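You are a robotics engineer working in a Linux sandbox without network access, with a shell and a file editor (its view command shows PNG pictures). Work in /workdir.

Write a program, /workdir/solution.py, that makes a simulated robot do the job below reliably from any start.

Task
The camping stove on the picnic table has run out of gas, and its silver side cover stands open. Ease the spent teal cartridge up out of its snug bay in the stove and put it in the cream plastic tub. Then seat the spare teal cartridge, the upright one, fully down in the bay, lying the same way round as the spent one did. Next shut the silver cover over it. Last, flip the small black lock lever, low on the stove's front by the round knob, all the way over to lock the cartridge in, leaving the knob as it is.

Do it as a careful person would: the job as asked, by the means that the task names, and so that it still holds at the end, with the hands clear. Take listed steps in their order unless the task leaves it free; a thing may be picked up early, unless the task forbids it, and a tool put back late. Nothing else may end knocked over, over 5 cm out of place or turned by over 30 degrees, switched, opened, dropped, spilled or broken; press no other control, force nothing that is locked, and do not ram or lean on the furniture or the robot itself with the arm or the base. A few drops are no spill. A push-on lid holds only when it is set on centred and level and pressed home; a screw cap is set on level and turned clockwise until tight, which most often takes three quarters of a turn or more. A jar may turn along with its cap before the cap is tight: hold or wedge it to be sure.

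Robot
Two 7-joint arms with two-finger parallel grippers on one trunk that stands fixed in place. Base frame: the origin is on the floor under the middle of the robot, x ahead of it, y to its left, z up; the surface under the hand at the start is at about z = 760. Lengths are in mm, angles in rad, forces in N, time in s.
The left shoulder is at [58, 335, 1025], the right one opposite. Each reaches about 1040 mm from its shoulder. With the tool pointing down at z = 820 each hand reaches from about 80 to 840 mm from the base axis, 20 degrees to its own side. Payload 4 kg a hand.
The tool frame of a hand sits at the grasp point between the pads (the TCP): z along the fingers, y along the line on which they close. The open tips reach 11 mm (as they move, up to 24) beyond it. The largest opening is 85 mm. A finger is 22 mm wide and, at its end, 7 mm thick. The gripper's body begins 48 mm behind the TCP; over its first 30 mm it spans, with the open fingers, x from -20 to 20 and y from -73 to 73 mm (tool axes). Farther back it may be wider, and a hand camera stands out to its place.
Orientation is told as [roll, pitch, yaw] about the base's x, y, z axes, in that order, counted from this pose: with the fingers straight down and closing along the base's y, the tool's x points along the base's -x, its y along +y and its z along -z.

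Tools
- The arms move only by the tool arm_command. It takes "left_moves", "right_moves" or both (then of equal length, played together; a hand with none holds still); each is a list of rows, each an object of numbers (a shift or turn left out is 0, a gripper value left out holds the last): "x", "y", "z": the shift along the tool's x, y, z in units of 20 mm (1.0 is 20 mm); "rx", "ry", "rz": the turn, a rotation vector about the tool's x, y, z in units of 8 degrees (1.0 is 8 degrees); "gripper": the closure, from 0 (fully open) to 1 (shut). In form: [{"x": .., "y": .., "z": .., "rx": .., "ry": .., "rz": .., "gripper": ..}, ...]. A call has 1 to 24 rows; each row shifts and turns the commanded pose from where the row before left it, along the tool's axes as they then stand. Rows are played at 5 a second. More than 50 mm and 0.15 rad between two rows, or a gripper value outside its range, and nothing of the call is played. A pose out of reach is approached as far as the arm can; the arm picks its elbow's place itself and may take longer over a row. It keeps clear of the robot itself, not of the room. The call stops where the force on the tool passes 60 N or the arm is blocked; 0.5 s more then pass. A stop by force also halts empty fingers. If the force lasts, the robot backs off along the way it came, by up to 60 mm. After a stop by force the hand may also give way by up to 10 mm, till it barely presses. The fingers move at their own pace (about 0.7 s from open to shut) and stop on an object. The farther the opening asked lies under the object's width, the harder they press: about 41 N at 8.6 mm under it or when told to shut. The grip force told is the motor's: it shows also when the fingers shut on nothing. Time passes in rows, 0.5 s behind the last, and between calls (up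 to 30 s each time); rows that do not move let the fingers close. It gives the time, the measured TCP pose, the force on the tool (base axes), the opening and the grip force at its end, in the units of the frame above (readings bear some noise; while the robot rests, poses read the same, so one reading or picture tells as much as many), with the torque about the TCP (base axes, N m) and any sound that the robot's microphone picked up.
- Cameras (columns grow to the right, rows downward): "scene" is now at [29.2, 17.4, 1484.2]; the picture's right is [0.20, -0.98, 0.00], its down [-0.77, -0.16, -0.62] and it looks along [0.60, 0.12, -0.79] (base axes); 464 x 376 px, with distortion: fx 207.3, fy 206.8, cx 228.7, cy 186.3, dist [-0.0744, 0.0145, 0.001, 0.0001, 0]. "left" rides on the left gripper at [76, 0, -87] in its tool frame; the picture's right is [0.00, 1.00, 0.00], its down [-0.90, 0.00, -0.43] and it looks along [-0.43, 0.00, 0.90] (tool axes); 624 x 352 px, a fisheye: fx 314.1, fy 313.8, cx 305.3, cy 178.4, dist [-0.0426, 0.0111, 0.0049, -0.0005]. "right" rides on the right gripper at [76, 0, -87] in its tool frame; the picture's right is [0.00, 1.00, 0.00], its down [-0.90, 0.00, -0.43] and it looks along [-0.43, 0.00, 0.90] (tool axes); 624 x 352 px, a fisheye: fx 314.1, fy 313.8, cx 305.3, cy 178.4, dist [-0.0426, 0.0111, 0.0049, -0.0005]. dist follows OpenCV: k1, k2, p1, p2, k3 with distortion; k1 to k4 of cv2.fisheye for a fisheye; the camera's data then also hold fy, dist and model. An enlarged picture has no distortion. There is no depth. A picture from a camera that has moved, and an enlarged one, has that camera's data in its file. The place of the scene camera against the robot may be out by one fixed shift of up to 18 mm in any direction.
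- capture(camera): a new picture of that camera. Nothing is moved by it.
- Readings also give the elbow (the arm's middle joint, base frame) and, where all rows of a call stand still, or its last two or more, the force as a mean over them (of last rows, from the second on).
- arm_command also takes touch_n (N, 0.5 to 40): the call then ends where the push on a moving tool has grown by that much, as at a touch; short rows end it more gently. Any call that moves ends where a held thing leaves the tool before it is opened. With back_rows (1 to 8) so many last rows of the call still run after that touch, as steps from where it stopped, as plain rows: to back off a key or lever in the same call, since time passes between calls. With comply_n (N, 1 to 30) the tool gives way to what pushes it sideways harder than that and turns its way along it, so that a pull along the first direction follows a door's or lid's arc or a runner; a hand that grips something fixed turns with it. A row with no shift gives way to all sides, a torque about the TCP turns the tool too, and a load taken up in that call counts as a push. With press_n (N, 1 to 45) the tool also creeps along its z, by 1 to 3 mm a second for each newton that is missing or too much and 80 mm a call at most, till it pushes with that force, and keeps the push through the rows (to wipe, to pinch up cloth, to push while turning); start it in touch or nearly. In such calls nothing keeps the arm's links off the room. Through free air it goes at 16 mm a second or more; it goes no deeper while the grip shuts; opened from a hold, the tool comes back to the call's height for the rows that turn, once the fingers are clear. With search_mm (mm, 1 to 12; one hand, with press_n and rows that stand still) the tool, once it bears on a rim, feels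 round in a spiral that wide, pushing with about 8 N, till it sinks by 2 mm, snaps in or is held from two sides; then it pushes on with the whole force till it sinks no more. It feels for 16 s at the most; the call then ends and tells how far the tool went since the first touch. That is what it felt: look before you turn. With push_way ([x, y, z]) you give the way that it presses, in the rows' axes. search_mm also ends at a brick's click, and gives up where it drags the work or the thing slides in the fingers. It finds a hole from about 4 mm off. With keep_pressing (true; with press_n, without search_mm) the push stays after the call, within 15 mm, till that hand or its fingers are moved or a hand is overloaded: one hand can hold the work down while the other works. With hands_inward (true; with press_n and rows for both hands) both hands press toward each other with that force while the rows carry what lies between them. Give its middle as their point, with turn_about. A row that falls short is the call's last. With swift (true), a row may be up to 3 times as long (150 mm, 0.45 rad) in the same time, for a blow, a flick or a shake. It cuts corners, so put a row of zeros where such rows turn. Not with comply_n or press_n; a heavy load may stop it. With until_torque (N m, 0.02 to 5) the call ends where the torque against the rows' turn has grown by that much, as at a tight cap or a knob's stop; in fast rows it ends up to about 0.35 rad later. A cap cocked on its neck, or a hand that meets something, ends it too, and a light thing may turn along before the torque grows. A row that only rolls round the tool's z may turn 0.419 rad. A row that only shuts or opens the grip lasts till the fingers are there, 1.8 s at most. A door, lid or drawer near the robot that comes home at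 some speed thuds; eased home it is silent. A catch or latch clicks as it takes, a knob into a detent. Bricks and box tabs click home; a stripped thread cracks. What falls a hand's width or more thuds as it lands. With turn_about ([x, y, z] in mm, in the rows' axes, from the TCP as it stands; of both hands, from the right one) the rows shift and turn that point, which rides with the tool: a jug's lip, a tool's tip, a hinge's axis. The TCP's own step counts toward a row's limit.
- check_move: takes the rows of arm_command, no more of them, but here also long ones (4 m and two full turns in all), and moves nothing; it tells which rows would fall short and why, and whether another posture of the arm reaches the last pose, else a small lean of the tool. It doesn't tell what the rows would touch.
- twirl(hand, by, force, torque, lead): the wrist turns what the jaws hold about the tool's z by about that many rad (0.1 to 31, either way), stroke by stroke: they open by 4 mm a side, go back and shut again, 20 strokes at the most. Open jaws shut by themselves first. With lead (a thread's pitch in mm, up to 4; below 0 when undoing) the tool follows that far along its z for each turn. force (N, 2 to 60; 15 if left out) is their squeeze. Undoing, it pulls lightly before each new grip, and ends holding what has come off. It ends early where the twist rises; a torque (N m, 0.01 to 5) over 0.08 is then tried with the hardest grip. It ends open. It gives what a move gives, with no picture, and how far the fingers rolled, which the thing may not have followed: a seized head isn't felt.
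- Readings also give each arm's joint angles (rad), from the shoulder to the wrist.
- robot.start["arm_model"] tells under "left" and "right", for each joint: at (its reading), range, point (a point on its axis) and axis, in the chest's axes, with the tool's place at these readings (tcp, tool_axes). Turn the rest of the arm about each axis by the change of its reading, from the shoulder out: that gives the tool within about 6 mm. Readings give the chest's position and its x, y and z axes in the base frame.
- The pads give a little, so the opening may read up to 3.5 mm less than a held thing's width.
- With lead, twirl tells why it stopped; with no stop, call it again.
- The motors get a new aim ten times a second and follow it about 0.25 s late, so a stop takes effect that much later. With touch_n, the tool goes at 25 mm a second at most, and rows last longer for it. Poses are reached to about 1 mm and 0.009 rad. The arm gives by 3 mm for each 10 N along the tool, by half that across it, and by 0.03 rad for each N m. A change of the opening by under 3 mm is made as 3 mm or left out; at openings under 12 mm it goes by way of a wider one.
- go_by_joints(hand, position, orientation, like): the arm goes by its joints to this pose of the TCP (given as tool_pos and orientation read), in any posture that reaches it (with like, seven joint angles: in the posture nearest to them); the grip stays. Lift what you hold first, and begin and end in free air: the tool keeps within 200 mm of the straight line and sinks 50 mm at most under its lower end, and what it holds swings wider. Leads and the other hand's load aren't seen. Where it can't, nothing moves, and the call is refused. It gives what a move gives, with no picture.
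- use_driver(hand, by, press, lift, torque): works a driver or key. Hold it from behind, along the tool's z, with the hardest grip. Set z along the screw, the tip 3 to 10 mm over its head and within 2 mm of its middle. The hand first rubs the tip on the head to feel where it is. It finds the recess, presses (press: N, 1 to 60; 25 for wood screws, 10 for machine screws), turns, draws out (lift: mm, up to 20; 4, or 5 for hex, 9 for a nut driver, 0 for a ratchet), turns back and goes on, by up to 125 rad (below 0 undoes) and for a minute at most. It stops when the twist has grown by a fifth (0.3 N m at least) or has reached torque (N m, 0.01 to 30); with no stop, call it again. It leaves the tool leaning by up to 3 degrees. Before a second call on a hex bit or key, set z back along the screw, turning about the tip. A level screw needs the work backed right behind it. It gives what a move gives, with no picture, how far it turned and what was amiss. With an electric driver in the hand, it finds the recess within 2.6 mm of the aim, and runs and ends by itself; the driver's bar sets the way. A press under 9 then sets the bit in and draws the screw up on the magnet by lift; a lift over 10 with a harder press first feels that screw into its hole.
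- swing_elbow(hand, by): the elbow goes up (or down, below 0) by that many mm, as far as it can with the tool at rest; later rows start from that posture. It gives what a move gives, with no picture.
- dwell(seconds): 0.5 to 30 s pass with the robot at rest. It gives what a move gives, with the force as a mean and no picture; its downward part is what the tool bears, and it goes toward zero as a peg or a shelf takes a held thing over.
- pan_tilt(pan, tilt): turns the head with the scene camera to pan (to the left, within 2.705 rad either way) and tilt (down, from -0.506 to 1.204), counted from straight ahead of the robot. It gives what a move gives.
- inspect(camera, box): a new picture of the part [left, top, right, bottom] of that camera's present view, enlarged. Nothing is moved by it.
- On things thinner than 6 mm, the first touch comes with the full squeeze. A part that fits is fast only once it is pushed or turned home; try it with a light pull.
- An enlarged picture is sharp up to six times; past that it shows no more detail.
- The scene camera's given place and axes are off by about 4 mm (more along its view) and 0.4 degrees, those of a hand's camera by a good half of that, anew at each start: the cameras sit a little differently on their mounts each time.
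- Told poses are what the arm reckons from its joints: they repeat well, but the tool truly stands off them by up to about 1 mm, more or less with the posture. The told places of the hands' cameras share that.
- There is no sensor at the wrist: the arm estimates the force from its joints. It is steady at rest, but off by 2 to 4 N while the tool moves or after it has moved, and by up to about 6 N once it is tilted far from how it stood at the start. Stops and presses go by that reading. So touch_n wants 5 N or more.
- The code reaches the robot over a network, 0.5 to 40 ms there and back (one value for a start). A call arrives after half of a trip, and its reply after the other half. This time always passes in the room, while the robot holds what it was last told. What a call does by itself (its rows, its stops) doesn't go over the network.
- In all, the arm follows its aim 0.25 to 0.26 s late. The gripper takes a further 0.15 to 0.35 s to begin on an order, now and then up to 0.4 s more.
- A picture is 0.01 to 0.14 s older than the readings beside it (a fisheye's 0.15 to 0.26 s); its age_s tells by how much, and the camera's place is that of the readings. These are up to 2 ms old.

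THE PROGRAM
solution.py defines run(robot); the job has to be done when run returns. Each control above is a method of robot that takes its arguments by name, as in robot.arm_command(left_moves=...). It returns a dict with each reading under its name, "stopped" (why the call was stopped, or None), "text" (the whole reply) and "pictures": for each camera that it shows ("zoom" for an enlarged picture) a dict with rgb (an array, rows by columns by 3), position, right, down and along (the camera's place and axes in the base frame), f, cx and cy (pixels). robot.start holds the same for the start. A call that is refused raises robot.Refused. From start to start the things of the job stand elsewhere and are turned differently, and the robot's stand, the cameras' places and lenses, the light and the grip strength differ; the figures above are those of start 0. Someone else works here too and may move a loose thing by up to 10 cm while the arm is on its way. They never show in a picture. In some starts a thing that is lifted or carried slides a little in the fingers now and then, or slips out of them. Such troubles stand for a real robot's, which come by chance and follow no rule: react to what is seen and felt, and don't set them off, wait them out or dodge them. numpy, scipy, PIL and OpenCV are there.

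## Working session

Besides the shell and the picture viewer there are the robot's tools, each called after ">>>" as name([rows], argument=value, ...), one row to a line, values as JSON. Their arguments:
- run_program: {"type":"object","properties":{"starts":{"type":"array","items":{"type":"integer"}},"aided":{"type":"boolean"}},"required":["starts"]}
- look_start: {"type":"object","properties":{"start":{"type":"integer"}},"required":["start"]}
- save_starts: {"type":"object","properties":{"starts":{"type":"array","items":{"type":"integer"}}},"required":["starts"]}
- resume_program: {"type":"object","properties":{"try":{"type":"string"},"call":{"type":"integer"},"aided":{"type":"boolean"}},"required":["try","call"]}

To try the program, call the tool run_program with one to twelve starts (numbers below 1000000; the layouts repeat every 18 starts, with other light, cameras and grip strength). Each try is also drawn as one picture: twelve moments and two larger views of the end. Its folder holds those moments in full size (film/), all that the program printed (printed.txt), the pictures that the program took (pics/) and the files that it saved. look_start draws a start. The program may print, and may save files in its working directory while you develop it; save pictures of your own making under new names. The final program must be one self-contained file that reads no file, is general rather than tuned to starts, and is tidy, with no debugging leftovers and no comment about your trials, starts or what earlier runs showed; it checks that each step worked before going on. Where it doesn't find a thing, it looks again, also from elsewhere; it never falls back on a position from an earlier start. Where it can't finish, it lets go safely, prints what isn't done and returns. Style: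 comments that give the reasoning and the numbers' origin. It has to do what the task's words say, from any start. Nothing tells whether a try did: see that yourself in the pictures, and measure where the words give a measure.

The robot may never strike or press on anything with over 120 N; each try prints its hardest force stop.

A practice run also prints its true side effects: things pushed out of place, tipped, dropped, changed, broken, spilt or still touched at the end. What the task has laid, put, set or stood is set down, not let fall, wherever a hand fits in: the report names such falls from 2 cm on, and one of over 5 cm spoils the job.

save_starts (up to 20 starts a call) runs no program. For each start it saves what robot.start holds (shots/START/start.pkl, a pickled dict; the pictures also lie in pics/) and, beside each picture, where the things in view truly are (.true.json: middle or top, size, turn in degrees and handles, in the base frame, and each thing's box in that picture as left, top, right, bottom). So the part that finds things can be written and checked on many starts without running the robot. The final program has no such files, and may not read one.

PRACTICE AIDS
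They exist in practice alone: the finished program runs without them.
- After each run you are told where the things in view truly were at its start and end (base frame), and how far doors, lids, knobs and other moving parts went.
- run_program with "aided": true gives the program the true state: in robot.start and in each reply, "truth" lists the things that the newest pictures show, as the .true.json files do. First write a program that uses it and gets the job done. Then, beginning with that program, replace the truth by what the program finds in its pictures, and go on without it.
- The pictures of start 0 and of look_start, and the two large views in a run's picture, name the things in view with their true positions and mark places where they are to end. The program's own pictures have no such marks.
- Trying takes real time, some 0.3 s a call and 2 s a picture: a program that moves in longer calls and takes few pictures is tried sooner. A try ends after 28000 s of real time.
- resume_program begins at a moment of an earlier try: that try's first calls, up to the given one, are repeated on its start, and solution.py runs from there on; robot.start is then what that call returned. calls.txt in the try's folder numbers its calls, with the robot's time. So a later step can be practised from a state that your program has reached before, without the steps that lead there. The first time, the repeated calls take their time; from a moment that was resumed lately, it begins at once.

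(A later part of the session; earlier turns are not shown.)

```bash
cd /workdir && cat src/c_arm.py src/d_view.py
```

```text
# ---------------------------------------------------------------------------
# One arm: straight moves by rows, long moves by joints.
# ---------------------------------------------------------------------------
NO_LOAD = np.zeros((0, 4))
EMPTY_GAP = 55.0  # fingers closer than this have no cartridge between them
LOST = "left the tool"  # how the robot tells that a thing has gone from between the fingers


class Arm:
    def __init__(self, robot, side):
        self.robot, self.side = robot, side
        self.chain = Chain(robot.start, side)
        self.held = None  # the can in the hand, in the tool's frame
        self.take(robot.start)
        self.aim = self.position, self.axes

    def take(self, reply, by_joints=False):
        """Keep this arm's readings from a reply."""
        def read(name):
            return np.array(reply[f"{self.side}_{name}"], float)
        self.position = read("tool_pos")
        self.axes = Rotation.from_euler("xyz", read("orientation")).as_matrix() @ DOWNWARD
        self.joints, self.force, self.gap = read("joint angles"), read("wrist_force"), float(read("finger_gap"))
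        self.stopped, self.text = reply["stopped"], reply["text"]
        if self.stopped or by_joints:
            self.aim = self.position, self.axes  # the robot resets its commanded pose too
        if self.held is not None and (self.gap < EMPTY_GAP or LOST in self.text):
            self.held = None
            raise Setback(f"the cartridge slipped out of the {self.side} hand")

    def command(self, rows, **options):
        self.take(self.robot.arm_command(**{f"{self.side}_moves": rows}, **options))

    def follow(self, poses, speed=200.0, touch=None):
        """Go straight from pose to pose at this speed (mm/s), or till a touch of so many N."""
        (position, axes), rows = self.aim, []
        for goal, goal_axes in poses:
            twist = Rotation.from_matrix(axes.T @ goal_axes).as_rotvec()
            # Five rows a second, each under the limit of 0.15 rad.
            count = max(1, math.ceil(max(np.linalg.norm(goal - position) * 5 / speed,
                                         np.linalg.norm(twist) / 0.12)))
            for _ in range(count):
                values = np.append(axes.T @ (goal - position) / 20, np.degrees(twist) / 8) / count
                rows.append(dict(zip(("x", "y", "z", "rx", "ry", "rz"), values.tolist())))
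                axes = axes @ Rotation.from_rotvec(twist / count).as_matrix()
            position = goal
        # Rows count from the commanded pose, not from the measured one.
        self.aim = position, axes
        for first in range(0, len(rows), 24):
            self.command(rows[first:first + 24], **({"touch_n": touch} if touch else {}))
            if self.stopped and LOST in self.stopped:  # the fingers only brushed something
                return self.follow(poses[-1:], speed, touch)
            if self.stopped and touch:
                return
            if self.stopped:
                raise Setback(f"the {self.side} arm was stopped: {self.stopped}")
        # In contact the arm gives 3 mm per 10 N, so 18 mm at the force limit.
        if np.linalg.norm(self.position - position) > 18:
            self.aim = self.position, self.axes
            raise Setback(f"the {self.side} arm fell short")

    def move(self, position, axes=None, **options):
        self.follow([(position, self.aim[1] if axes is None else axes)], **options)

    def shift(self, by, **options):
        self.move(self.aim[0] + by, **options)

    def set_gap(self, gap):
        self.command([{"gripper": float(np.clip(1 - gap / 85, 0, 1))}])

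    def carried(self):
        """The can in the hand, in the base frame."""
        return self.held.carried(self.position, self.axes)

    def body(self, shift=np.zeros(3)):
        """This arm as an obstacle for the other one."""
        centres, radii = self.chain.balls(self.joints[None], NO_LOAD)
        return Balls(centres[0] + shift, radii)

    def load(self):
        """Balls round the can in the hand. Held far from its balance point, it may swing down between the pads."""
        if self.held is None:
            return NO_LOAD
        swings = (0, 40, 80) if self.held.at(BALANCE) @ self.held.axis < -38 else (0,)
        return np.vstack([self.held.carried(np.zeros(3), turn("y", angle)).balls() for angle in swings])

    def lift(self, z):
        """Raise the load, gently at first, till all of it is over this height."""
        load = self.load()
        rise = z - (self.position[2] + load[:, :3] @ self.axes[2] - load[:, 3]).min()
        self.shift(25 * UP, speed=50)
        self.shift(max(rise - 25, 25) * UP, speed=120)

    def room(self, q, obstacles, load):
        """How far (mm) the balls are from the obstacles (obstacles x postures x balls), and their radii."""
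        centres, radii = self.chain.balls(q, load)
        return np.array([obstacle.distance(centres) for obstacle in obstacles]) - radii, radii

    def rate(self, poses, obstacles):
        """Postures for the first of a row of poses, with marks for how well they serve all."""
        q = self.chain.postures(*poses[0])
        if not len(q):
            return q, np.zeros(0)
        first, good = self.chain.solve(q, *poses[0])
        q, slack, room = first, np.inf, np.inf
        for pose in poses:
            q, reached = self.chain.solve(q, *pose)
            good &= reached
            slack = np.minimum(slack, self.chain.slack(q))
            gaps, radii = self.room(q, obstacles, NO_LOAD)
            room = np.minimum(room, (gaps / radii).min((0, 2)))
        good &= (slack > 0.1) & (room > 0)
        # Half a radian to the limits is plenty, and so is a ball's own radius of room:
        # fingers have to come near things, elbows do not. Beyond that, short ways win.
        marks = (np.minimum(slack / 0.5, 1) + np.minimum(room, 1)
                 - 0.1 * np.linalg.norm(first - self.joints, axis=1))
        return first[good], marks[good]

    def route(self, goal, obstacles):
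        """Postures that lead to the goal 25 mm clear of each obstacle, or as clear as both ends are."""
        ends, load = np.array([self.joints, goal]), self.load()
        wanted = np.minimum(25, self.room(ends, obstacles, load)[0].min((1, 2), keepdims=True) - 3)

        def to_spare(q):
            return (self.room(q, obstacles, load)[0] - wanted).min((0, 2))

        # Detours may pass through postures scattered round the direct way.
        scatter = np.random.default_rng(0).normal(0, 0.3, (1200, 7))
        vias = np.linspace(*ends, len(scatter)) + scatter
        vias = vias[(self.chain.slack(vias) > 0.15) & (to_spare(vias) > 15)]
        nodes = np.vstack([ends, vias[::len(vias) // 150 + 1]])
        lengths = np.linalg.norm(nodes[:, None] - nodes, axis=2) + 0.2
        if self.held:
            # A load is carried low, in case it slips: 100 mm of needless height count as one radian.
            middles = ((nodes[:, None] + nodes) / 2).reshape(-1, 7)
            heights = self.chain.forward(middles)[0][:, 7, 2].reshape(lengths.shape)
            peaks = np.maximum(heights, heights.diagonal())
            lengths += np.maximum(peaks - heights.diagonal()[:2].max(), 0) / 100
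        # Only the legs of the shortest way are tested; blocked ones are struck out.
        for _ in range(400):
            before = dijkstra(lengths, indices=0, return_predecessors=True)[1]
            if before[1] < 0:
                break
            way = [1]
            while way[0] != 0:
                way.insert(0, before[way[0]])
            blocked = [(a, b) for a, b in zip(way, way[1:]) if to_spare(np.linspace(nodes[a], nodes[b], 30)).min() < 0]
            if not blocked:
                return nodes[way[1:]]
            for a, b in blocked:
                lengths[a, b] = lengths[b, a] = 0
        return None

    def swing(self, goal, halvings=3):
        """Go straight to a posture by the joints, in halves where that is too far for one call."""
        points, _, tool = self.chain.forward(np.linspace(self.joints, goal, 15))
        path = points[:, 7]
        # go_by_joints keeps within 200 mm of the chord and 50 mm under its lower end.
        strays = np.linalg.norm(path - np.linspace(path[0], path[-1], 15), axis=1).max()
        if halvings == 0 or strays < 120 and path[:, 2].min() > min(path[0, 2], path[-1, 2]) - 30:
            try:
                reply = self.robot.go_by_joints(
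                    hand=self.side, position=path[-1].tolist(), like=goal.tolist(),
                    orientation=Rotation.from_matrix(tool[-1] @ DOWNWARD).as_euler("xyz").tolist())
            except self.robot.Refused:
                if halvings == 0:
                    raise
            else:
                self.take(reply, by_joints=True)
                if self.stopped:
                    raise Setback(f"the {self.side} arm was stopped: {self.stopped}")
                return
        self.swing((self.joints + goal) / 2, halvings - 1)
        self.swing(goal, halvings - 1)

    def choices(self, options, obstacles):
        """The best few ways to take one of the options, each as its key and its first posture.

        options maps a key to a row of poses that the arm is to go through next.
        """
        rated = []
        for key, poses in options.items():
            postures, marks = self.rate(poses, obstacles)
            rated += [(marks[i], key, postures[i]) for i in np.argsort(-marks)[:max(3, 8 // len(options))]]
        return [entry[1:] for entry in sorted(rated, key=lambda entry: -entry[0])[:15]]

    def travel(self, options, obstacles, on_the_way=()):
        """Go to the first pose of the best option, and give that option's key.

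        on_the_way are further obstacles, which the options' poses may touch.
        """
        for key, q in self.choices(options, obstacles):
            corners = self.route(q, [*obstacles, *on_the_way])
            if corners is None:
                continue
            try:
                for corner in corners:
                    self.swing(corner)
            except self.robot.Refused:  # the robot would come too near itself
                continue
            return key
        raise Setback(f"the {self.side} arm finds no free way")

    def is_at(self, position, axes):
        return np.linalg.norm(self.position - position) < 10 and np.abs(self.axes - axes).max() < 0.05
# ---------------------------------------------------------------------------
# Pictures, and fitting outlines to them. An outline is an array (pieces x 2 x 3)
# of short straight pieces of a thing's edges. Seen from the camera, each piece
# has the brighter (or the more teal) side on its left.
# ---------------------------------------------------------------------------
class View:
    def __init__(self, picture):
        self.axes = np.array([picture[name] for name in ("right", "down", "along")], float)
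        self.eye = np.array(picture["position"], float)
        self.focal = np.array([picture["f"], picture.get("fy", picture["f"])])
        self.middle = np.array([picture["cx"], picture["cy"]])
        self.fisheye = picture.get("model") == "fisheye"
        self.dist = np.array(picture.get("dist", np.zeros(5)), float)
        red, green, blue = cv2.split(cv2.GaussianBlur(np.asarray(picture["rgb"], np.float32), (0, 0), 0.7))
        self.size = np.array(red.shape[::-1])
        # The channels are scaled so that a plain edge is a step of about 1. In a
        # washed-out picture the steps are only as high as there is room below white.
        grey = (red + green + blue) / 3
        dark, middling = np.percentile(grey, [25, 60])
        self.light = grey / (0.4 * max(20, min(middling, 255 - dark)))
        self.teal = (np.minimum(green, blue) - red) / np.clip((255 - dark) / 5, 8, 25)
        self.red = (red - np.maximum(green, blue)) / 40
        self.brass = (np.minimum(red, green) - blue) / 50

    def bend(self, flat):
        """The lens: ideal picture coordinates to distorted ones."""
        r = np.linalg.norm(flat, axis=-1, keepdims=True) + 1e-9
        if self.fisheye:
            angle = np.arctan(r)
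            return flat * angle / r * np.polyval([*self.dist[::-1], 1], angle ** 2)
        # The tangential terms move no pixel by more than half of one.
        return flat * np.polyval([self.dist[1], self.dist[0], 1], r ** 2)

    def project(self, points):
        local = (points - self.eye) @ self.axes.T
        return self.bend(local[..., :2] / np.maximum(local[..., 2:], 1e-3)) * self.focal + self.middle

    def on_level(self, pixels, z):
        """The points at height z that these pixels show."""
        flat = wanted = (pixels - self.middle) / self.focal
        for _ in range(30):
            flat = flat + wanted - self.bend(flat)
        rays = np.concatenate([flat, np.ones_like(flat[..., :1])], -1) @ self.axes
        return self.eye + rays * (z - self.eye[2]) / np.minimum(rays[..., 2:], -1e-3)

    def sample(self, channel, pixels):
        """A channel's values at these pixels; not a number outside the picture."""
        return ndimage.map_coordinates(getattr(self, channel), np.moveaxis(pixels, -1, 0)[::-1],
                                       order=1, cval=np.nan)

    def at(self, channel, points):
        return np.nan_to_num(self.sample(channel, self.project(points)))

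    def blobs(self, channel):
        """The pixels of each patch where a colour channel is over 1, with gaps such as print closed."""
        mask = (getattr(self, channel) > 1).astype(np.uint8)
        size = 2 * round(self.focal[0] / 250) + 1
        count, labels = cv2.connectedComponents(cv2.morphologyEx(mask, cv2.MORPH_CLOSE, np.ones((size, size))))
        return [np.argwhere(labels == k)[:, ::-1].astype(float) for k in range(1, count)]

    def edges(self, outline):
        """For each piece: its pixel, the way to its left side, and the pixels to a mm there."""
        ends = self.project(outline)
        along = unit(ends[..., 1, :] - ends[..., 0, :] + 1e-9)
        scale = self.focal[0] / np.linalg.norm(outline[..., 0, :] - self.eye, axis=-1, keepdims=True)
        return ends.mean(-2), along[..., ::-1] * [1, -1], scale

    def support(self, channel, outline, width):
        """How well the picture bears an outline out, from -1 to 1, judged width mm to both sides."""
        pixels, left, scale = self.edges(outline)
        step = left * np.maximum(width * scale, 1.2)
        contrast = self.sample(channel, pixels + step) - self.sample(channel, pixels - step)
        return np.clip(np.nan_to_num(contrast), -1, 1).mean(-1)

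    def snap(self, channel, outline, reach):
        """Each piece's steepest edge within reach mm: its pixel, its direction and a weight."""
        pixels, left, scale = self.edges(outline)
        offsets = np.maximum(reach * scale, 2.0) * np.linspace(-1, 1, 41)
        line = pixels[:, None] + offsets[..., None] * left[:, None]
        rise = np.nan_to_num(self.sample(channel, line + left[:, None]) - self.sample(channel, line - left[:, None]))
        # Of two like edges the nearer one is meant.
        best = (rise * (1 - 0.4 * np.linspace(-1, 1, 41) ** 2)).argmax(1)
        rows = np.arange(len(best))
        return line[rows, best], left, np.clip(2 * rise[rows, best], 0, 1) * (best % 40 > 0)


def refine(outline_of, guess, spread, views, channel, reaches):
    """The parameters near a guess whose outline lies best on the pictures' edges.

    outline_of(parameters, view) is the outline; spread is how far each parameter
    may well be off. Hidden pieces snap to wrong edges, hence the robust loss.
    """
    guess = best = np.array(guess, float)
    for reach in reaches:
        found = [view.snap(channel, outline_of(best, view), reach) for view in views]

        def misses(parameters):
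            parts = [(parameters - guess) / spread * 0.5]
            for view, (pixels, left, weight) in zip(views, found):
                model, _, scale = view.edges(outline_of(parameters, view))
                parts.append(weight * ((model - pixels) * left).sum(1) / scale[:, 0])
            return np.concatenate(parts)

        best = least_squares(misses, best, loss="cauchy", f_scale=reach / 4, x_scale=spread, max_nfev=12).x
    return best


def pieces(corners, spacing):
    """The outline that runs through these corners, cut up into pieces of about that length."""
    corners = np.array(corners, float)
    points = np.vstack([np.linspace(a, b, max(1, round(np.linalg.norm(b - a) / spacing)), endpoint=False)
                        for a, b in zip(corners, corners[1:])] + [corners[-1]])
    return np.stack([points[:-1], points[1:]], 1)


def polygon(centre, radius, sides):
    """The corners of a level regular polygon, counter-clockwise; radius is that of its sides."""
    angles = (np.arange(sides + 1) + 0.5) * 360 / sides
    return [centre + radius / math.cos(math.pi / sides) * heading(a) for a in angles]


def barrel(base, axis, length, radii, eye, hollow=False):
    """The outline of a cylinder's or cone's side as seen from eye.

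    With hollow, the far half of its top rim counts instead of the near one.
    """
    ahead = (eye - base) @ axis
    out = eye - base - ahead * axis
    cone_at_eye = radii[0] + (radii[1] - radii[0]) * ahead / length
    edge = math.acos(np.clip(cone_at_eye / np.linalg.norm(out), -0.95, 0.95))
    out = unit(out)
    shares, ones = np.linspace(0, 1, 16, endpoint=False), np.ones(16)
    top_sweep = 2 * math.pi - 2 * edge if hollow else -2 * edge
    angles = np.concatenate([edge * (2 * shares - 1), edge * ones, edge + top_sweep * shares, -edge * ones, [-edge]])
    heights = np.concatenate([0 * ones, shares, ones, 1 - shares, [0]])[:, None]
    points = (base + heights * length * axis + (radii[0] + (radii[1] - radii[0]) * heights)
              * (np.outer(np.cos(angles), out) + np.outer(np.sin(angles), np.cross(axis, out))))
    return np.stack([points[:-1], points[1:]], 1)
```

```bash
cd /workdir && cat src/e_find.py
```

```text
# ---------------------------------------------------------------------------
# The things. Their sizes (mm) are measured from pictures and by touch.
# ---------------------------------------------------------------------------
CAN_RADIUS, CAN_LENGTH = 33.0, 182.0
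LABEL = (17.5, 143.6)  # the teal label's ends, from the can's base
BALANCE = 88.0         # its centre of mass, from the base
NOZZLE = 188.0         # the middle of the brass nozzle, from the base

TUB_RADII, TUB_HEIGHT, TUB_FLOOR = (74.0, 84.0), 125.0, 764.0
POT_RADIUS, POT_LID_Z, POT_TOP = 91.0, 912.0, 952.0

# The stove's frame: the origin is on the floor under the middle of the bay,
# x runs along the bay from the knob to the clamp, y points to the burner.
BAY_FLOOR, WALL_TOP, BAY_HALF_WIDTH = 776.0, 816.5, 38.0
SEATED_Z = BAY_FLOOR + CAN_RADIUS
FRONT_LIP, BACK_LIP = -105.0, 99.0  # the tab and the clamp overhang the bay's ends
BURNER = np.array([-22.0, 160.3, 0.0])
HINGE = np.array([-12.0, -44.0, 818.0])  # on the cover's axis, level with its handle
HANDLE = np.array([-10.0, 38.0, 852.5])  # on the shut cover's handle
LEVER_END = np.array([-175.0, 38.5, 793.4])  # on the lever's end when it is down at its stop

# The part of the table that the arms can work on, with some to spare.
WORK_LOW, WORK_HIGH = np.array([220.0, -450.0]), np.array([950.0, 800.0])


def within_reach(points):
    return np.all((points[..., :2] > WORK_LOW) & (points[..., :2] < WORK_HIGH), -1)


def grid(low, high, step):
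    """Points on the floor, step apart."""
    x, y = np.meshgrid(*(np.arange(a, b + 1, step) for a, b in zip(low[:2], high[:2])))
    return np.column_stack([x.ravel(), y.ravel(), np.zeros(x.size)])


def bright_ring(outer, inner, z, sides):
    return np.vstack([pieces(polygon(z * UP, outer, sides), 20), pieces(polygon(z * UP, inner, sides)[::-1], 20)])


def bright_top(x0, x1, y0, y1, z, spacing):
    return pieces([(x0, y0, z), (x1, y0, z), (x1, y1, z), (x0, y1, z), (x0, y0, z)], spacing)


# What is bright on the dark stove: the burner's ring and its eight-sided wind shield.
BURNER_EDGES = BURNER + np.vstack([bright_ring(33.3, 26.6, 839, 16), bright_ring(70, 64.2, 846, 8)])
# While it is open: also the tab, the clamp, the bay's left wall and the foot of the cover.
OPEN_EDGES = np.vstack([
    BURNER_EDGES, bright_top(-118, FRONT_LIP, -20, 20, 836, 6), bright_top(BACK_LIP, 117, -8.6, 8.6, 846, 6),
    pieces([(-100, 38, 816), (100, 38, 816)], 16), pieces([(100, 41.6, 816), (-100, 41.6, 816)], 16),
    pieces([(100, -46.7, 817), (-100, -46.7, 817)], 12)])
# When it is shut: the cover's sides and front end, and round the dark window in its crown.
COVER_EDGES = pieces([(90, 41.2, 817), (-112.3, 41.2, 817), (-112.3, -44.6, 817), (90, -44.6, 817)], 8)
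SHUT_EDGES = np.vstack([BURNER_EDGES, COVER_EDGES])
WINDOW_EDGES = bright_top(-81.2, -61.7, -7.3, 4.4, 857, 3)[:, ::-1]


class Stove:
    def __init__(self, x, y, yaw):
        self.pose = np.array([x, y, yaw], float)
        self.origin, self.axes = np.array([x, y, 0.0]), turn("z", yaw)
        self.back, self.left = self.axes[:, 0], self.axes[:, 1]

    def at(self, *point):
        """A point of the stove's frame in the base frame."""
        return self.origin + self.axes @ np.ravel(point)

    def local(self, point):
        return (point - self.origin) @ self.axes

    def outline(self, edges=OPEN_EDGES):
        return self.origin + edges @ self.axes.T

    def obstacles(self):
        """Deck, valve housing with the knob, back wall, open cover and burner."""
        blocks = (([-154, -45, 700], [126, 285, 810]), ([-182, -45, 700], [-105, 45, 851]),
                  ([99, -42, 700], [126, 42, 847]), ([-115, -118, 700], [125, -74, 888]))
        return [Block(low, high, self.origin, self.axes) for low, high in blocks] + [Post(self.at(BURNER), 100, 856)]


class Can:
    """A cartridge: the middle of its base, and its axis toward the nozzle."""

    def __init__(self, base, axis):
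        self.base, self.axis = np.array(base, float), unit(axis)
        self.middle = self.at(CAN_LENGTH / 2)
        self.upright = self.axis[2] > 0.97

    def at(self, height):
        return self.base + height * self.axis

    def moved(self, shift, spin=np.eye(3)):
        """This can, turned about its middle and shifted."""
        return Can(self.middle + shift + spin @ (self.base - self.middle), spin @ self.axis)

    def carried(self, position, axes):
        """This can, given in a tool's frame, in the base frame."""
        return Can(position + axes @ self.base, axes @ self.axis)

    def relative(self, position, axes):
        """This can in a tool's frame."""
        return Can((self.base - position) @ axes, self.axis @ axes)

    def flipped(self):
        """The can that has its label in the same place, but its nozzle at the other end."""
        return Can(self.at(sum(LABEL)), -self.axis)

    def outline(self, view):
        return barrel(self.at(LABEL[0]), self.axis, LABEL[1] - LABEL[0], (CAN_RADIUS, CAN_RADIUS), view.eye)

    def balls(self):
        return np.array([[*self.at(height), CAN_RADIUS + 4] for height in (22, 55, 90, 125, 158)])

    def obstacle(self):
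        return Balls(self.balls()[:, :3], self.balls()[:, 3])


def find_stove(view, near, radius, edges):
    """The stove that is within a radius of where it was thought to be, and its support in the picture."""
    # The burner looks much the same however the stove is turned, so it is sought first.
    shifts = grid([-radius] * 2, [radius] * 2, 5)
    marks = view.support("light", near.outline(BURNER_EDGES[::2]) + shifts[:, None, None], 3)
    burner = near.at(BURNER) + shifts[marks.argmax()]
    guesses = [Stove(*(burner + shift - turn("z", yaw) @ BURNER)[:2], yaw)
               for yaw in near.pose[2] + np.arange(-22.5, 23, 1.5) for shift in grid([-3, -3], [3, 3], 3)]
    marks = view.support("light", np.array([guess.outline(edges) for guess in guesses]), 2)
    return fit_stove(view, guesses[marks.argmax()], edges)


def fit_stove(view, guess, edges):
    """The stove near a guess that fits the picture best by these edges, and its support."""
    stove = Stove(*refine(lambda pose, _: Stove(*pose).outline(edges), guess.pose, [5, 5, 2], [view], "light", (5, 3, 2)))
    return stove, view.support("light", stove.outline(edges), 2)


def cover_is_shut(view, stove):
    """For each degree that the cover is ajar, its window is seen 0.7 mm aside of the middle between its sides."""
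    stove = fit_stove(view, stove, COVER_EDGES)[0]

    def window(angle, _):
        return stove.outline(HINGE + (WINDOW_EDGES - HINGE) @ turn("x", angle[0]).T)

    angle = refine(window, [0], [10], [view], "light", (7, 3, 2))
    note('cover', angle, view.support("light", window(angle, view), 2))
    return angle[0] < 2 and view.support("light", window(angle, view), 2) > 0.4


def fit_can(view, guess, shifts, turns=(), spread=0):
    """The can near a guess that fits the teal label best, and its support.

    It may be off along the directions in shifts and about those in turns. With
    spread, starts up to that many mm and degrees away are tried as well.
    """
    def placed(values):
        twist = np.radians(values[len(shifts):]) @ np.reshape(turns, (-1, 3))
        return guess.moved(values[:len(shifts)] @ np.array(shifts), Rotation.from_rotvec(twist).as_matrix())

    def support(values, width):
        return view.support("teal", placed(values).outline(view), width)

    count = len(shifts) + len(turns)
    starts = [np.zeros(count)]
    if spread:
        scattered = np.random.default_rng(0).uniform(-spread, spread, (300, count))
        starts += sorted(scattered, key=lambda values: -support(values, 8))[:2]
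    fits = [refine(lambda values, _: placed(values).outline(view), start, [10.0] * count, [view], "teal", (14, 7, 3, 2))
            for start in starts]
    best = max(fits, key=lambda values: support(values, 2))
    return placed(best), support(best, 2)


def nozzle_first(view, can):
    """The can or its flipped twin, whichever has its nozzle where the picture shows brass."""
    def brass(one):
        return view.at("brass", one.at(NOZZLE) + np.mgrid[-6:7:2, -6:7:2, -6:7:2].reshape(3, -1).T).max()

    twins = can, can.flipped()
    if max(map(brass, twins)) > 1:
        return max(twins, key=brass)
    # No brass is seen: the nozzle is at the end that faces away.
    return min(twins, key=lambda one: one.axis @ (view.eye - one.middle))


def fit_free_can(view, guess):
    across = unit(np.cross(UP, guess.axis))
    return fit_can(view, guess, np.eye(3), [across, np.cross(guess.axis, across)])


def can_of_blob(view, blob):
    """The can that explains a patch of teal, whether it stands, lies or leans, and its support."""
    half = sum(LABEL) / 2
    foot = view.on_level(blob.mean(0), TABLE_Z + half) - half * UP
    standing = fit_can(view, Can(foot, UP), np.eye(3)[:2])
    if standing[1] > 0.75:
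        return standing

    def lying(z, slope):
        points = view.on_level(blob, z)
        axis = unit(np.linalg.svd(points - points.mean(0), full_matrices=False)[2][0] + slope * UP)
        return Can(points.mean(0) - half * axis, axis)

    # Only a hand's camera is near enough to tell a can's height and slope from its outline.
    level = lying((TABLE_Z + CAN_RADIUS + SEATED_Z) / 2, 0)
    if view.fisheye:
        fits = [fit_free_can(view, guess) for guess in (level, lying(SEATED_Z + 40, 0.7), lying(SEATED_Z + 40, -0.7))]
    else:
        fits = [fit_can(view, level, np.eye(3)[:2], [UP])]
    can, support = max(fits, key=lambda fit: fit[1])
    return standing if support < standing[1] + 0.1 else (nozzle_first(view, can), support)


def teal_patches(view):
    """The patches of teal over the work area that are large enough for a part of a label."""
    patches = []
    for blob in view.blobs("teal"):
        place = view.on_level(blob.mean(0), SEATED_Z + 20)
        area = len(blob) * (np.linalg.norm(place - view.eye) / view.focal[0]) ** 2
        if within_reach(place) and area > 500:  # a whole label shows up to 8000 mm2
            patches.append((place, blob))
    return patches


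def tub_outline(foot, view):
    return barrel(np.array([foot[0], foot[1], TABLE_Z]), UP, TUB_HEIGHT, TUB_RADII, view.eye, hollow=True)


def find_tub(view, low, high):
    """Where between low and high the bright tub stands, and its support."""
    places = grid(low, high, 16)
    # Its near wall, half way up, is brighter than anything on the dark table.
    wall = places + unit((view.eye - places) * [1, 1, 0]) * TUB_RADII[0] + (TABLE_Z + TUB_HEIGHT / 2) * UP
    places = places[np.argsort(-view.at("light", wall))[:600]]
    marks = view.support("light", np.array([tub_outline(place, view) for place in places]), 12)
    fits = [refine(tub_outline, place[:2], [15, 15], [view], "light", (16, 8, 4))
            for place in places[np.argsort(-marks)[:3]]]
    supports = [view.support("light", tub_outline(fit, view), 5) for fit in fits]
    return np.append(fits[np.argmax(supports)], 0), max(supports)


def find_pot(view):
    """Where the pot stands: a round grey lid with a red handle over its middle. None if there is none."""
    places = grid(WORK_LOW, WORK_HIGH, 5)
    places = places[view.at("red", places + (POT_TOP - 10) * UP) > 0.6]
    marks = view.support("light", pieces(polygon(POT_LID_Z * UP, POT_RADIUS, 24), 30) + places[:, None, None], 8)
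    return places[marks.argmax()] if marks.max(initial=0) > 0.45 else None
```

```bash
cd /workdir && sed -n 1,330p src/f_job.py
```

```text
# ---------------------------------------------------------------------------
# The cameras.
# ---------------------------------------------------------------------------
class Eyes:
    """Takes pictures, and corrects the cameras' told places by what has been learnt about them."""

    def __init__(self, robot):
        self.robot = robot
        self.scene_shift = np.zeros(3)  # along the base's axes
        self.right_shift = np.zeros(3)  # along that camera's own axes

    def look(self, camera):
        self.robot.dwell(seconds=0.5)  # a picture may be a quarter of a second old
        view = View(self.robot.capture(camera=camera)["pictures"][camera])
        view.eye += {"scene": self.scene_shift, "right": self.right_shift @ view.axes, "left": 0}[camera]
        return view

    def zoom(self, whole, point, radius):
        """The part of the scene camera's view that is within radius mm of a point, enlarged."""
        half = radius * whole.focal[0] / np.linalg.norm(point - whole.eye)
        middle = np.clip(whole.project(point), half, whole.size - half)
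        box = np.append(middle - half, middle + half).astype(int).tolist()
        view = View(self.robot.inspect(camera="scene", box=box)["pictures"]["zoom"])
        view.eye += self.scene_shift
        return view

    def sweep(self):
        """Views of the scene camera: as the head is, then with it turned, for as long as more are wanted."""
        yield self.look("scene")
        for pan in (0.8, -0.3, 0.3):
            self.robot.pan_tilt(pan=pan, tilt=0.9)
            yield self.look("scene")


# ---------------------------------------------------------------------------
# Grips. The bay leaves 10 mm beside a can and a finger is 7 mm thick, so there
# the right hand can only pinch it with its tips. That is too weak to carry or
# turn it, so the left hand takes it over with a deep grip.
# ---------------------------------------------------------------------------
def deep_grip(height, lean, depth):
    """A can in the tool's frame, held that far from its base by a hand that leans toward the nozzle.

    Its axis is depth mm beyond the TCP; the tips are 18 mm beyond, past its widest part.
    """
    axis = turn("y", lean) @ [1, 0, 0]
    return Can([0, 0, depth] - height * axis, axis)


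def swivelled(grip, by):
    """A grip after the can has swung down by so many degrees about the middle of the pads."""
    pads, spin = np.array([0, 0, 8]), turn("y", by)
    return grip.carried(pads - spin @ pads, spin)


def lean_of(grip):
    return math.degrees(math.atan2(-grip.axis[2], grip.axis[0]))


def hand_pose(grip, can, toward):
    """The tool's pose that has this can in this grip, the fingers pointing round it toward that side."""
    axes = tool_frame(toward, can.axis) @ tool_frame([0, 0, 1], grip.axis).T
    return can.base - axes @ grip.base, axes


def grasp_pose(grip, can, angle):
    """The same for fingers that come from this angle round the can; on a lying can, 0 is from above."""
    return hand_pose(grip, can, turn_about(can.axis, angle) @ (heading(0) if can.upright else -UP))


def backed(pose, by):
    return pose[0] - by * pose[1][:, 2], pose[1]


# The high grip leaves room for the right hand at the balance point, and stands a can on
# the tub's floor with the hand over the rim; the can may swivel in it. In the low grip it
# cannot, since its shoulder rests on the palm; that is the one to lay a can in the bay.
HIGH_GRIP, LOW_GRIP = deep_grip(133, 45, 6), deep_grip(108, 35, 10)
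# For a can that has fallen where neither fits. They are near its balance point, so it does not swivel.
MAKESHIFT_GRIPS = [deep_grip(100, lean, 10) for lean in (15, -5, -25)]

ALL_ROUND = range(-180, 180, 15)  # the sides that a hand may come from, in degrees
PINCH_GAP = 69.0   # 1.5 mm of play on both sides of the can
PINCH_ROLL = 5.0   # degrees: one tip is 6 mm down beside the can when the other meets the wall
PINCH_LIFT = 45.0  # frees the can's middle from the walls, and is no far fall
PINCH_TILT = 12.0  # degrees, nozzle up: keeps the left hand's camera off the valve housing
SLOT_SIDE = CAN_RADIUS - BAY_HALF_WIDTH  # y of a can that lies against the right wall
MIDDLE_X = (FRONT_LIP + BACK_LIP) / 2  # x of a can that is midway between the lips
CARRY_Z = 880.0  # 25 mm over the burner and the valve housing
HOVER_Z = TABLE_Z + TUB_HEIGHT + 50  # a carried can's base clears the tub even if it has slid

# Where the right hand looks at the stove from (stove's frame): from above, with
# the camera before the bay and behind it, and from the cover's side.
FRONT_VIEW = np.array([-50, 0, 1010]), DOWNWARD
BACK_VIEW = np.array([25, 0, 1010]), FACING
SIDE_VIEW = np.array([25, -150, 1010]), turn("x", 45) @ FACING

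# The table, the things at its far end, the robot's own stand and its mast.
ROOM = [Block([250, -900, 600], [2000, 900, TABLE_Z]), Block([980, -900, 600], [2000, 900, 1100]),
        Block([-150, -420, 850], [130, 420, 900]), Post([0, 0], 45, 1600)]
# Where things may be that have not been found, the arms stay over the tallest of them.
UNKNOWN = Block([250, -900, 600], [2000, 900, 980])


# ---------------------------------------------------------------------------
# The job.
# ---------------------------------------------------------------------------
class Job:
    def __init__(self, robot):
        self.eyes, self.refused = Eyes(robot), robot.Refused
        self.left, self.right = Arm(robot, "left"), Arm(robot, "right")
        self.stove = self.tub = self.pot = self.spare_place = None
        self.cans = {}  # "spent" and "spare": where each was last seen at rest
        self.in_hand = None  # which of them was taken up last
        self.surveyed = False

    # ---- Getting about ----
    def obstacles(self, arm, *but):
        """All that an arm has to keep clear of, but for the things named."""
        things = {"arm": [(self.right if arm is self.left else self.left).body()], "room": ROOM}
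        if not self.surveyed:
            things["unknown"] = [UNKNOWN]
        else:
            things.update({name: [can.obstacle()] for name, can in self.cans.items()
                           if name != self.in_hand or self.left.held is None})
            things["stove"] = self.stove.obstacles()
            things["tub"] = [Post(self.tub, TUB_RADII[1] + 2, TABLE_Z + TUB_HEIGHT)]
            # The pot's handles stand out by 30 mm.
            things["pot"] = [] if self.pot is None else [Post(self.pot, POT_RADIUS + 31, POT_TOP)]
        return [obstacle for name, parts in things.items() if name not in but for obstacle in parts]

    def park(self, *arms):
        """Put arms out to the sides, where they hide nothing from the scene camera."""
        for arm in arms:
            place = np.array([330, 620 if arm is self.left else -620, 1150])
            if np.linalg.norm(arm.position - place) > 10:
                arm.travel({yaw: [(place, turn("z", yaw) @ DOWNWARD)] for yaw in range(0, 360, 30)},
                           self.obstacles(arm), [UNKNOWN])

    def withdraw(self, arm):
        """Draw a hand that is down among the things back from them; an empty one then opens."""
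        if arm.position[2] < 950:
            arm.shift(90 * UP if arm.held else -80 * arm.axes[:, 2], speed=80)
        if arm.held is None and arm.gap < 83:
            arm.set_gap(85)

    def on_stove(self, position, axes):
        return self.stove.at(position), self.stove.axes @ axes

    def view_from(self, viewpoint):
        if not self.right.is_at(*self.on_stove(*viewpoint)):
            self.right.travel({0: [self.on_stove(*viewpoint)]}, self.obstacles(self.right))
        return self.eyes.look("right")

    def view_down_on(self, point):
        """A view of the left camera from 350 mm over the table. It looks aslant, so the hand stands back."""
        over = np.append(point[:2], TABLE_Z + 270)
        options = {(yaw, back): [(over - back * heading(yaw), turn("z", yaw) @ DOWNWARD)]
                   for yaw in range(0, 360, 30) for back in (50, 130)}
        self.left.travel(options, self.obstacles(self.left), [UNKNOWN])
        return self.eyes.look("left")

    def table_views(self):
        """Views of the table for as long as more are wanted: from the head, then from over the things."""
        self.park(self.left, self.right)
        for view in self.eyes.sweep():
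            self.see_tub(view)
            pot = find_pot(view)
            self.pot = self.pot if pot is None else pot
            yield view
        for place in (self.spare_place, self.tub, self.stove.at(BURNER)):
            yield self.view_down_on(place)

    # ---- Finding the things ----
    def survey(self):
        """Find all things, and learn how the right hand's and the scene camera really sit."""
        self.eyes.scene_shift = self.eyes.right_shift = np.zeros(3)
        self.park(self.left, self.right)
        for whole in self.eyes.sweep():
            self.tub, support = find_tub(whole, WORK_LOW, WORK_HIGH)
            fits = sorted((can_of_blob(whole, blob) for _, blob in teal_patches(whole)), key=lambda fit: fit[1])
            self.cans = {"spare" if can.upright else "spent": can for can, _ in fits}
            if support > 0.6 and len(self.cans) == 2:
                break
        else:
            raise Setback("the tub and the two cartridges are not all in view")
        self.stove = Stove(*self.cans["spent"].at(sum(LABEL) / 2)[:2], 0)
        close_up = self.eyes.zoom(whole, self.stove.at(0, 100, WALL_TOP), 260)
        self.measure_stove()
        spent = self.cans["spent"] = self.look_into_bay()
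        if spent is None:
            raise Setback("there is no cartridge in the bay")

        # The scene camera is off by as much as it sees the can and the stove out of place.
        seen, _ = fit_can(close_up, spent, np.eye(3)[:2], spread=25)
        ray, error = unit(spent.middle - close_up.eye), spent.base - seen.base
        shift = refine(lambda by, _: self.stove.outline() - by, error - (error @ ray) * ray, [8, 8, 8],
                       [close_up], "light", (5, 3, 2, 2))
        if np.linalg.norm(shift) > 40:  # 18 mm and the mount's play would not explain that
            raise Setback("the stove has been moved")
        self.eyes.scene_shift = shift
        whole.eye += shift
        self.pot = find_pot(whole)
        self.see_tub(whole)
        self.spare_place = self.cans["spare"].base
        self.surveyed = True

    def measure_stove(self):
        """Fit the stove to two views from opposite sides, in which the camera's own error is opposite too."""
        views, poses = [], []
        for viewpoint in (FRONT_VIEW, BACK_VIEW):
            views.append(self.view_from(viewpoint))
            self.see_stove(views[-1])
            poses.append(self.stove.pose)
        if np.linalg.norm(poses[0] - poses[1]) > 18:
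            raise Setback("the stove has been moved")
        fit = refine(lambda values, view: Stove(*values[:3]).outline() - values[3:] @ view.axes,
                     [*np.mean(poses, 0), 0, 0, 0], [5, 5, 2, 3, 3, 3], views, "light", (6, 4, 2, 2))
        self.stove, self.eyes.right_shift = Stove(*fit[:3]), fit[3:]

    def see_stove(self, view, edges=OPEN_EDGES):
        """Bring the stove's place up to date; it is loose, so it is sought 130 mm around."""
        left = self.left
        for thing in [left.body()] + ([left.carried().obstacle()] if left.held else []):
            edges = edges[~thing.hide(self.stove.outline(edges)[:, 0], view.eye)]
        if len(edges) < 15:
            raise Setback("the stove is hidden")
        stove, support = fit_stove(view, self.stove, edges)
        if support < 0.6:
            stove, support = max((stove, support), find_stove(view, self.stove, 130, edges), key=lambda fit: fit[1])
        note('stove', stove.pose - self.stove.pose, round(support, 2), len(edges))
        if support < 0.4:
            raise Setback("the stove is not in view")
        self.stove = stove

    def see_tub(self, view):
        self.tub, support = max(find_tub(view, self.tub - 130, self.tub + 130), (self.tub, 0.45), key=lambda fit: fit[1])
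        note('tub', self.tub, round(support, 2))
        return support > 0.45

    def look_into_bay(self):
        """The can that is in or on the bay, if there is one."""
        view = self.view_from(BACK_VIEW)
        self.see_stove(view)
        seated = Can(self.stove.at(MIDDLE_X + CAN_LENGTH / 2, 0, SEATED_Z), -self.stove.back)
        can, support = fit_can(view, seated, [self.stove.back, self.stove.left], spread=20)
        note('bay', self.stove.local(can.base), round(support, 2))
        # A can that is not seated fits badly so, but so does a label that is washed out by glare.
        loose = None if support > 0.7 else self.can_near(view, seated.middle, 130, max(0.35, support + 0.1))
        return nozzle_first(view, can) if loose is None and support > 0.4 else loose

    def can_near(self, view, point, radius, least=0.35):
        """The can within a radius of a point that is seen best, if there is one with that much support."""
        fits = [can_of_blob(view, blob) for _, blob in teal_patches(view)]
        note('near', [(can.middle, can.axis, round(support, 2)) for can, support in fits])
        fits = [fit for fit in fits if fit[1] > least and np.linalg.norm(fit[0].middle - point) < radius]
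        return max(fits, key=lambda fit: fit[1])[0] if fits else None

    def in_bay(self, can):
        x, y, z = self.stove.local(can.middle)
        return abs(x) < 40 and abs(y) < 9 and abs(z - SEATED_Z) < 5 and abs(can.axis[2]) < 0.07

    def in_tub(self, can):
        return np.linalg.norm((can.middle - self.tub)[:2]) < TUB_RADII[1] - 15

    def locate(self, name):
        """Find a can anew: it may have been moved, have fallen or have just been put down."""
        last = self.cans[name]
        other = self.cans["spare" if name == "spent" else "spent"]
        self.park(self.left)
        can = self.look_into_bay() if np.abs(self.stove.local(last.middle)[:2]).max() < 150 else None
        if can is None:
            for view in self.table_views():
                # The two cans look alike; the other one is within 10 cm of where it was.
                found = [one for one in self.cans_on_table(view) if np.linalg.norm(one.middle - other.middle)
                         > min(110, np.linalg.norm(one.middle - last.middle))]
                if found:
                    can = found[0]
                    break
            else:
                raise Setback(f"the {name} cartridge is not in view")
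            if np.abs(self.stove.local(can.middle)[:2]).max() < 70:
                can = self.look_into_bay() or can
            elif not (can.upright or self.in_tub(can)):
                # Only a near view tells whether a fallen can lies flat or leans on something.
                can = self.can_near(self.view_down_on(can.middle), can.middle, 120) or can
        self.cans[name] = can
        note('located', name, can.middle, can.axis)
        return can

    def cans_on_table(self, view):
        """The cans in a view, those that are seen best first."""
        fits = []
        for _, blob in teal_patches(view):
            # Of a can in the tub only the label's upper part shows, about level with the rim.
            standing = Can(view.on_level(blob.mean(0), TABLE_Z + TUB_HEIGHT - 10) * [1, 1, 0] + TUB_FLOOR * UP, UP)
            fits.append((standing, 0.5) if self.in_tub(standing) else can_of_blob(view, blob))
        note('table', [(can.middle, can.axis, round(support, 2)) for can, support in fits])
        return [can for can, support in sorted(fits, key=lambda fit: -fit[1]) if support > 0.25]

    def see_grip(self, view, least=0.5):
        """Bring up to date how the can sits in the left hand: it slides and swivels between the pads."""
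        left = self.left
        x, y, z = left.axes.T
        guesses = [swivelled(left.held, by).carried(left.position, left.axes) for by in (0, 30)]
        can, support = max((fit_can(view, guess, [x, z], [y], spread=25) for guess in guesses), key=lambda fit: fit[1])
        grip = can.relative(left.position, left.axes)
        note('grip', grip.middle, round(lean_of(grip), 1), round(support, 2), 'was', left.held.middle)
        # Its axis has to pass between the pads.
        seen = support > least and np.linalg.norm(np.cross(grip.base, grip.axis)) < 25
        if seen:
            left.held = grip
        return seen

    # ---- Taking a can up ----
    def take(self, name, grips):
        """Get a can into the left hand and lift it clear."""
        self.in_hand = name
        if self.in_bay(self.cans[name]):
            self.lift_out(name)
        else:
            self.pick_up(name, grips)
        self.left.lift(CARRY_Z)

    def grasp_options(self, can, grip, back, angles):
        poses = {angle: grasp_pose(grip, can, angle) for angle in angles}
        return {angle: [backed(pose, back), pose] for angle, pose in poses.items()}

    def close_on(self, pose, grip):
        """Bring the open left hand the last of the way and shut it on the can."""
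        self.left.move(*pose, touch=10)
```

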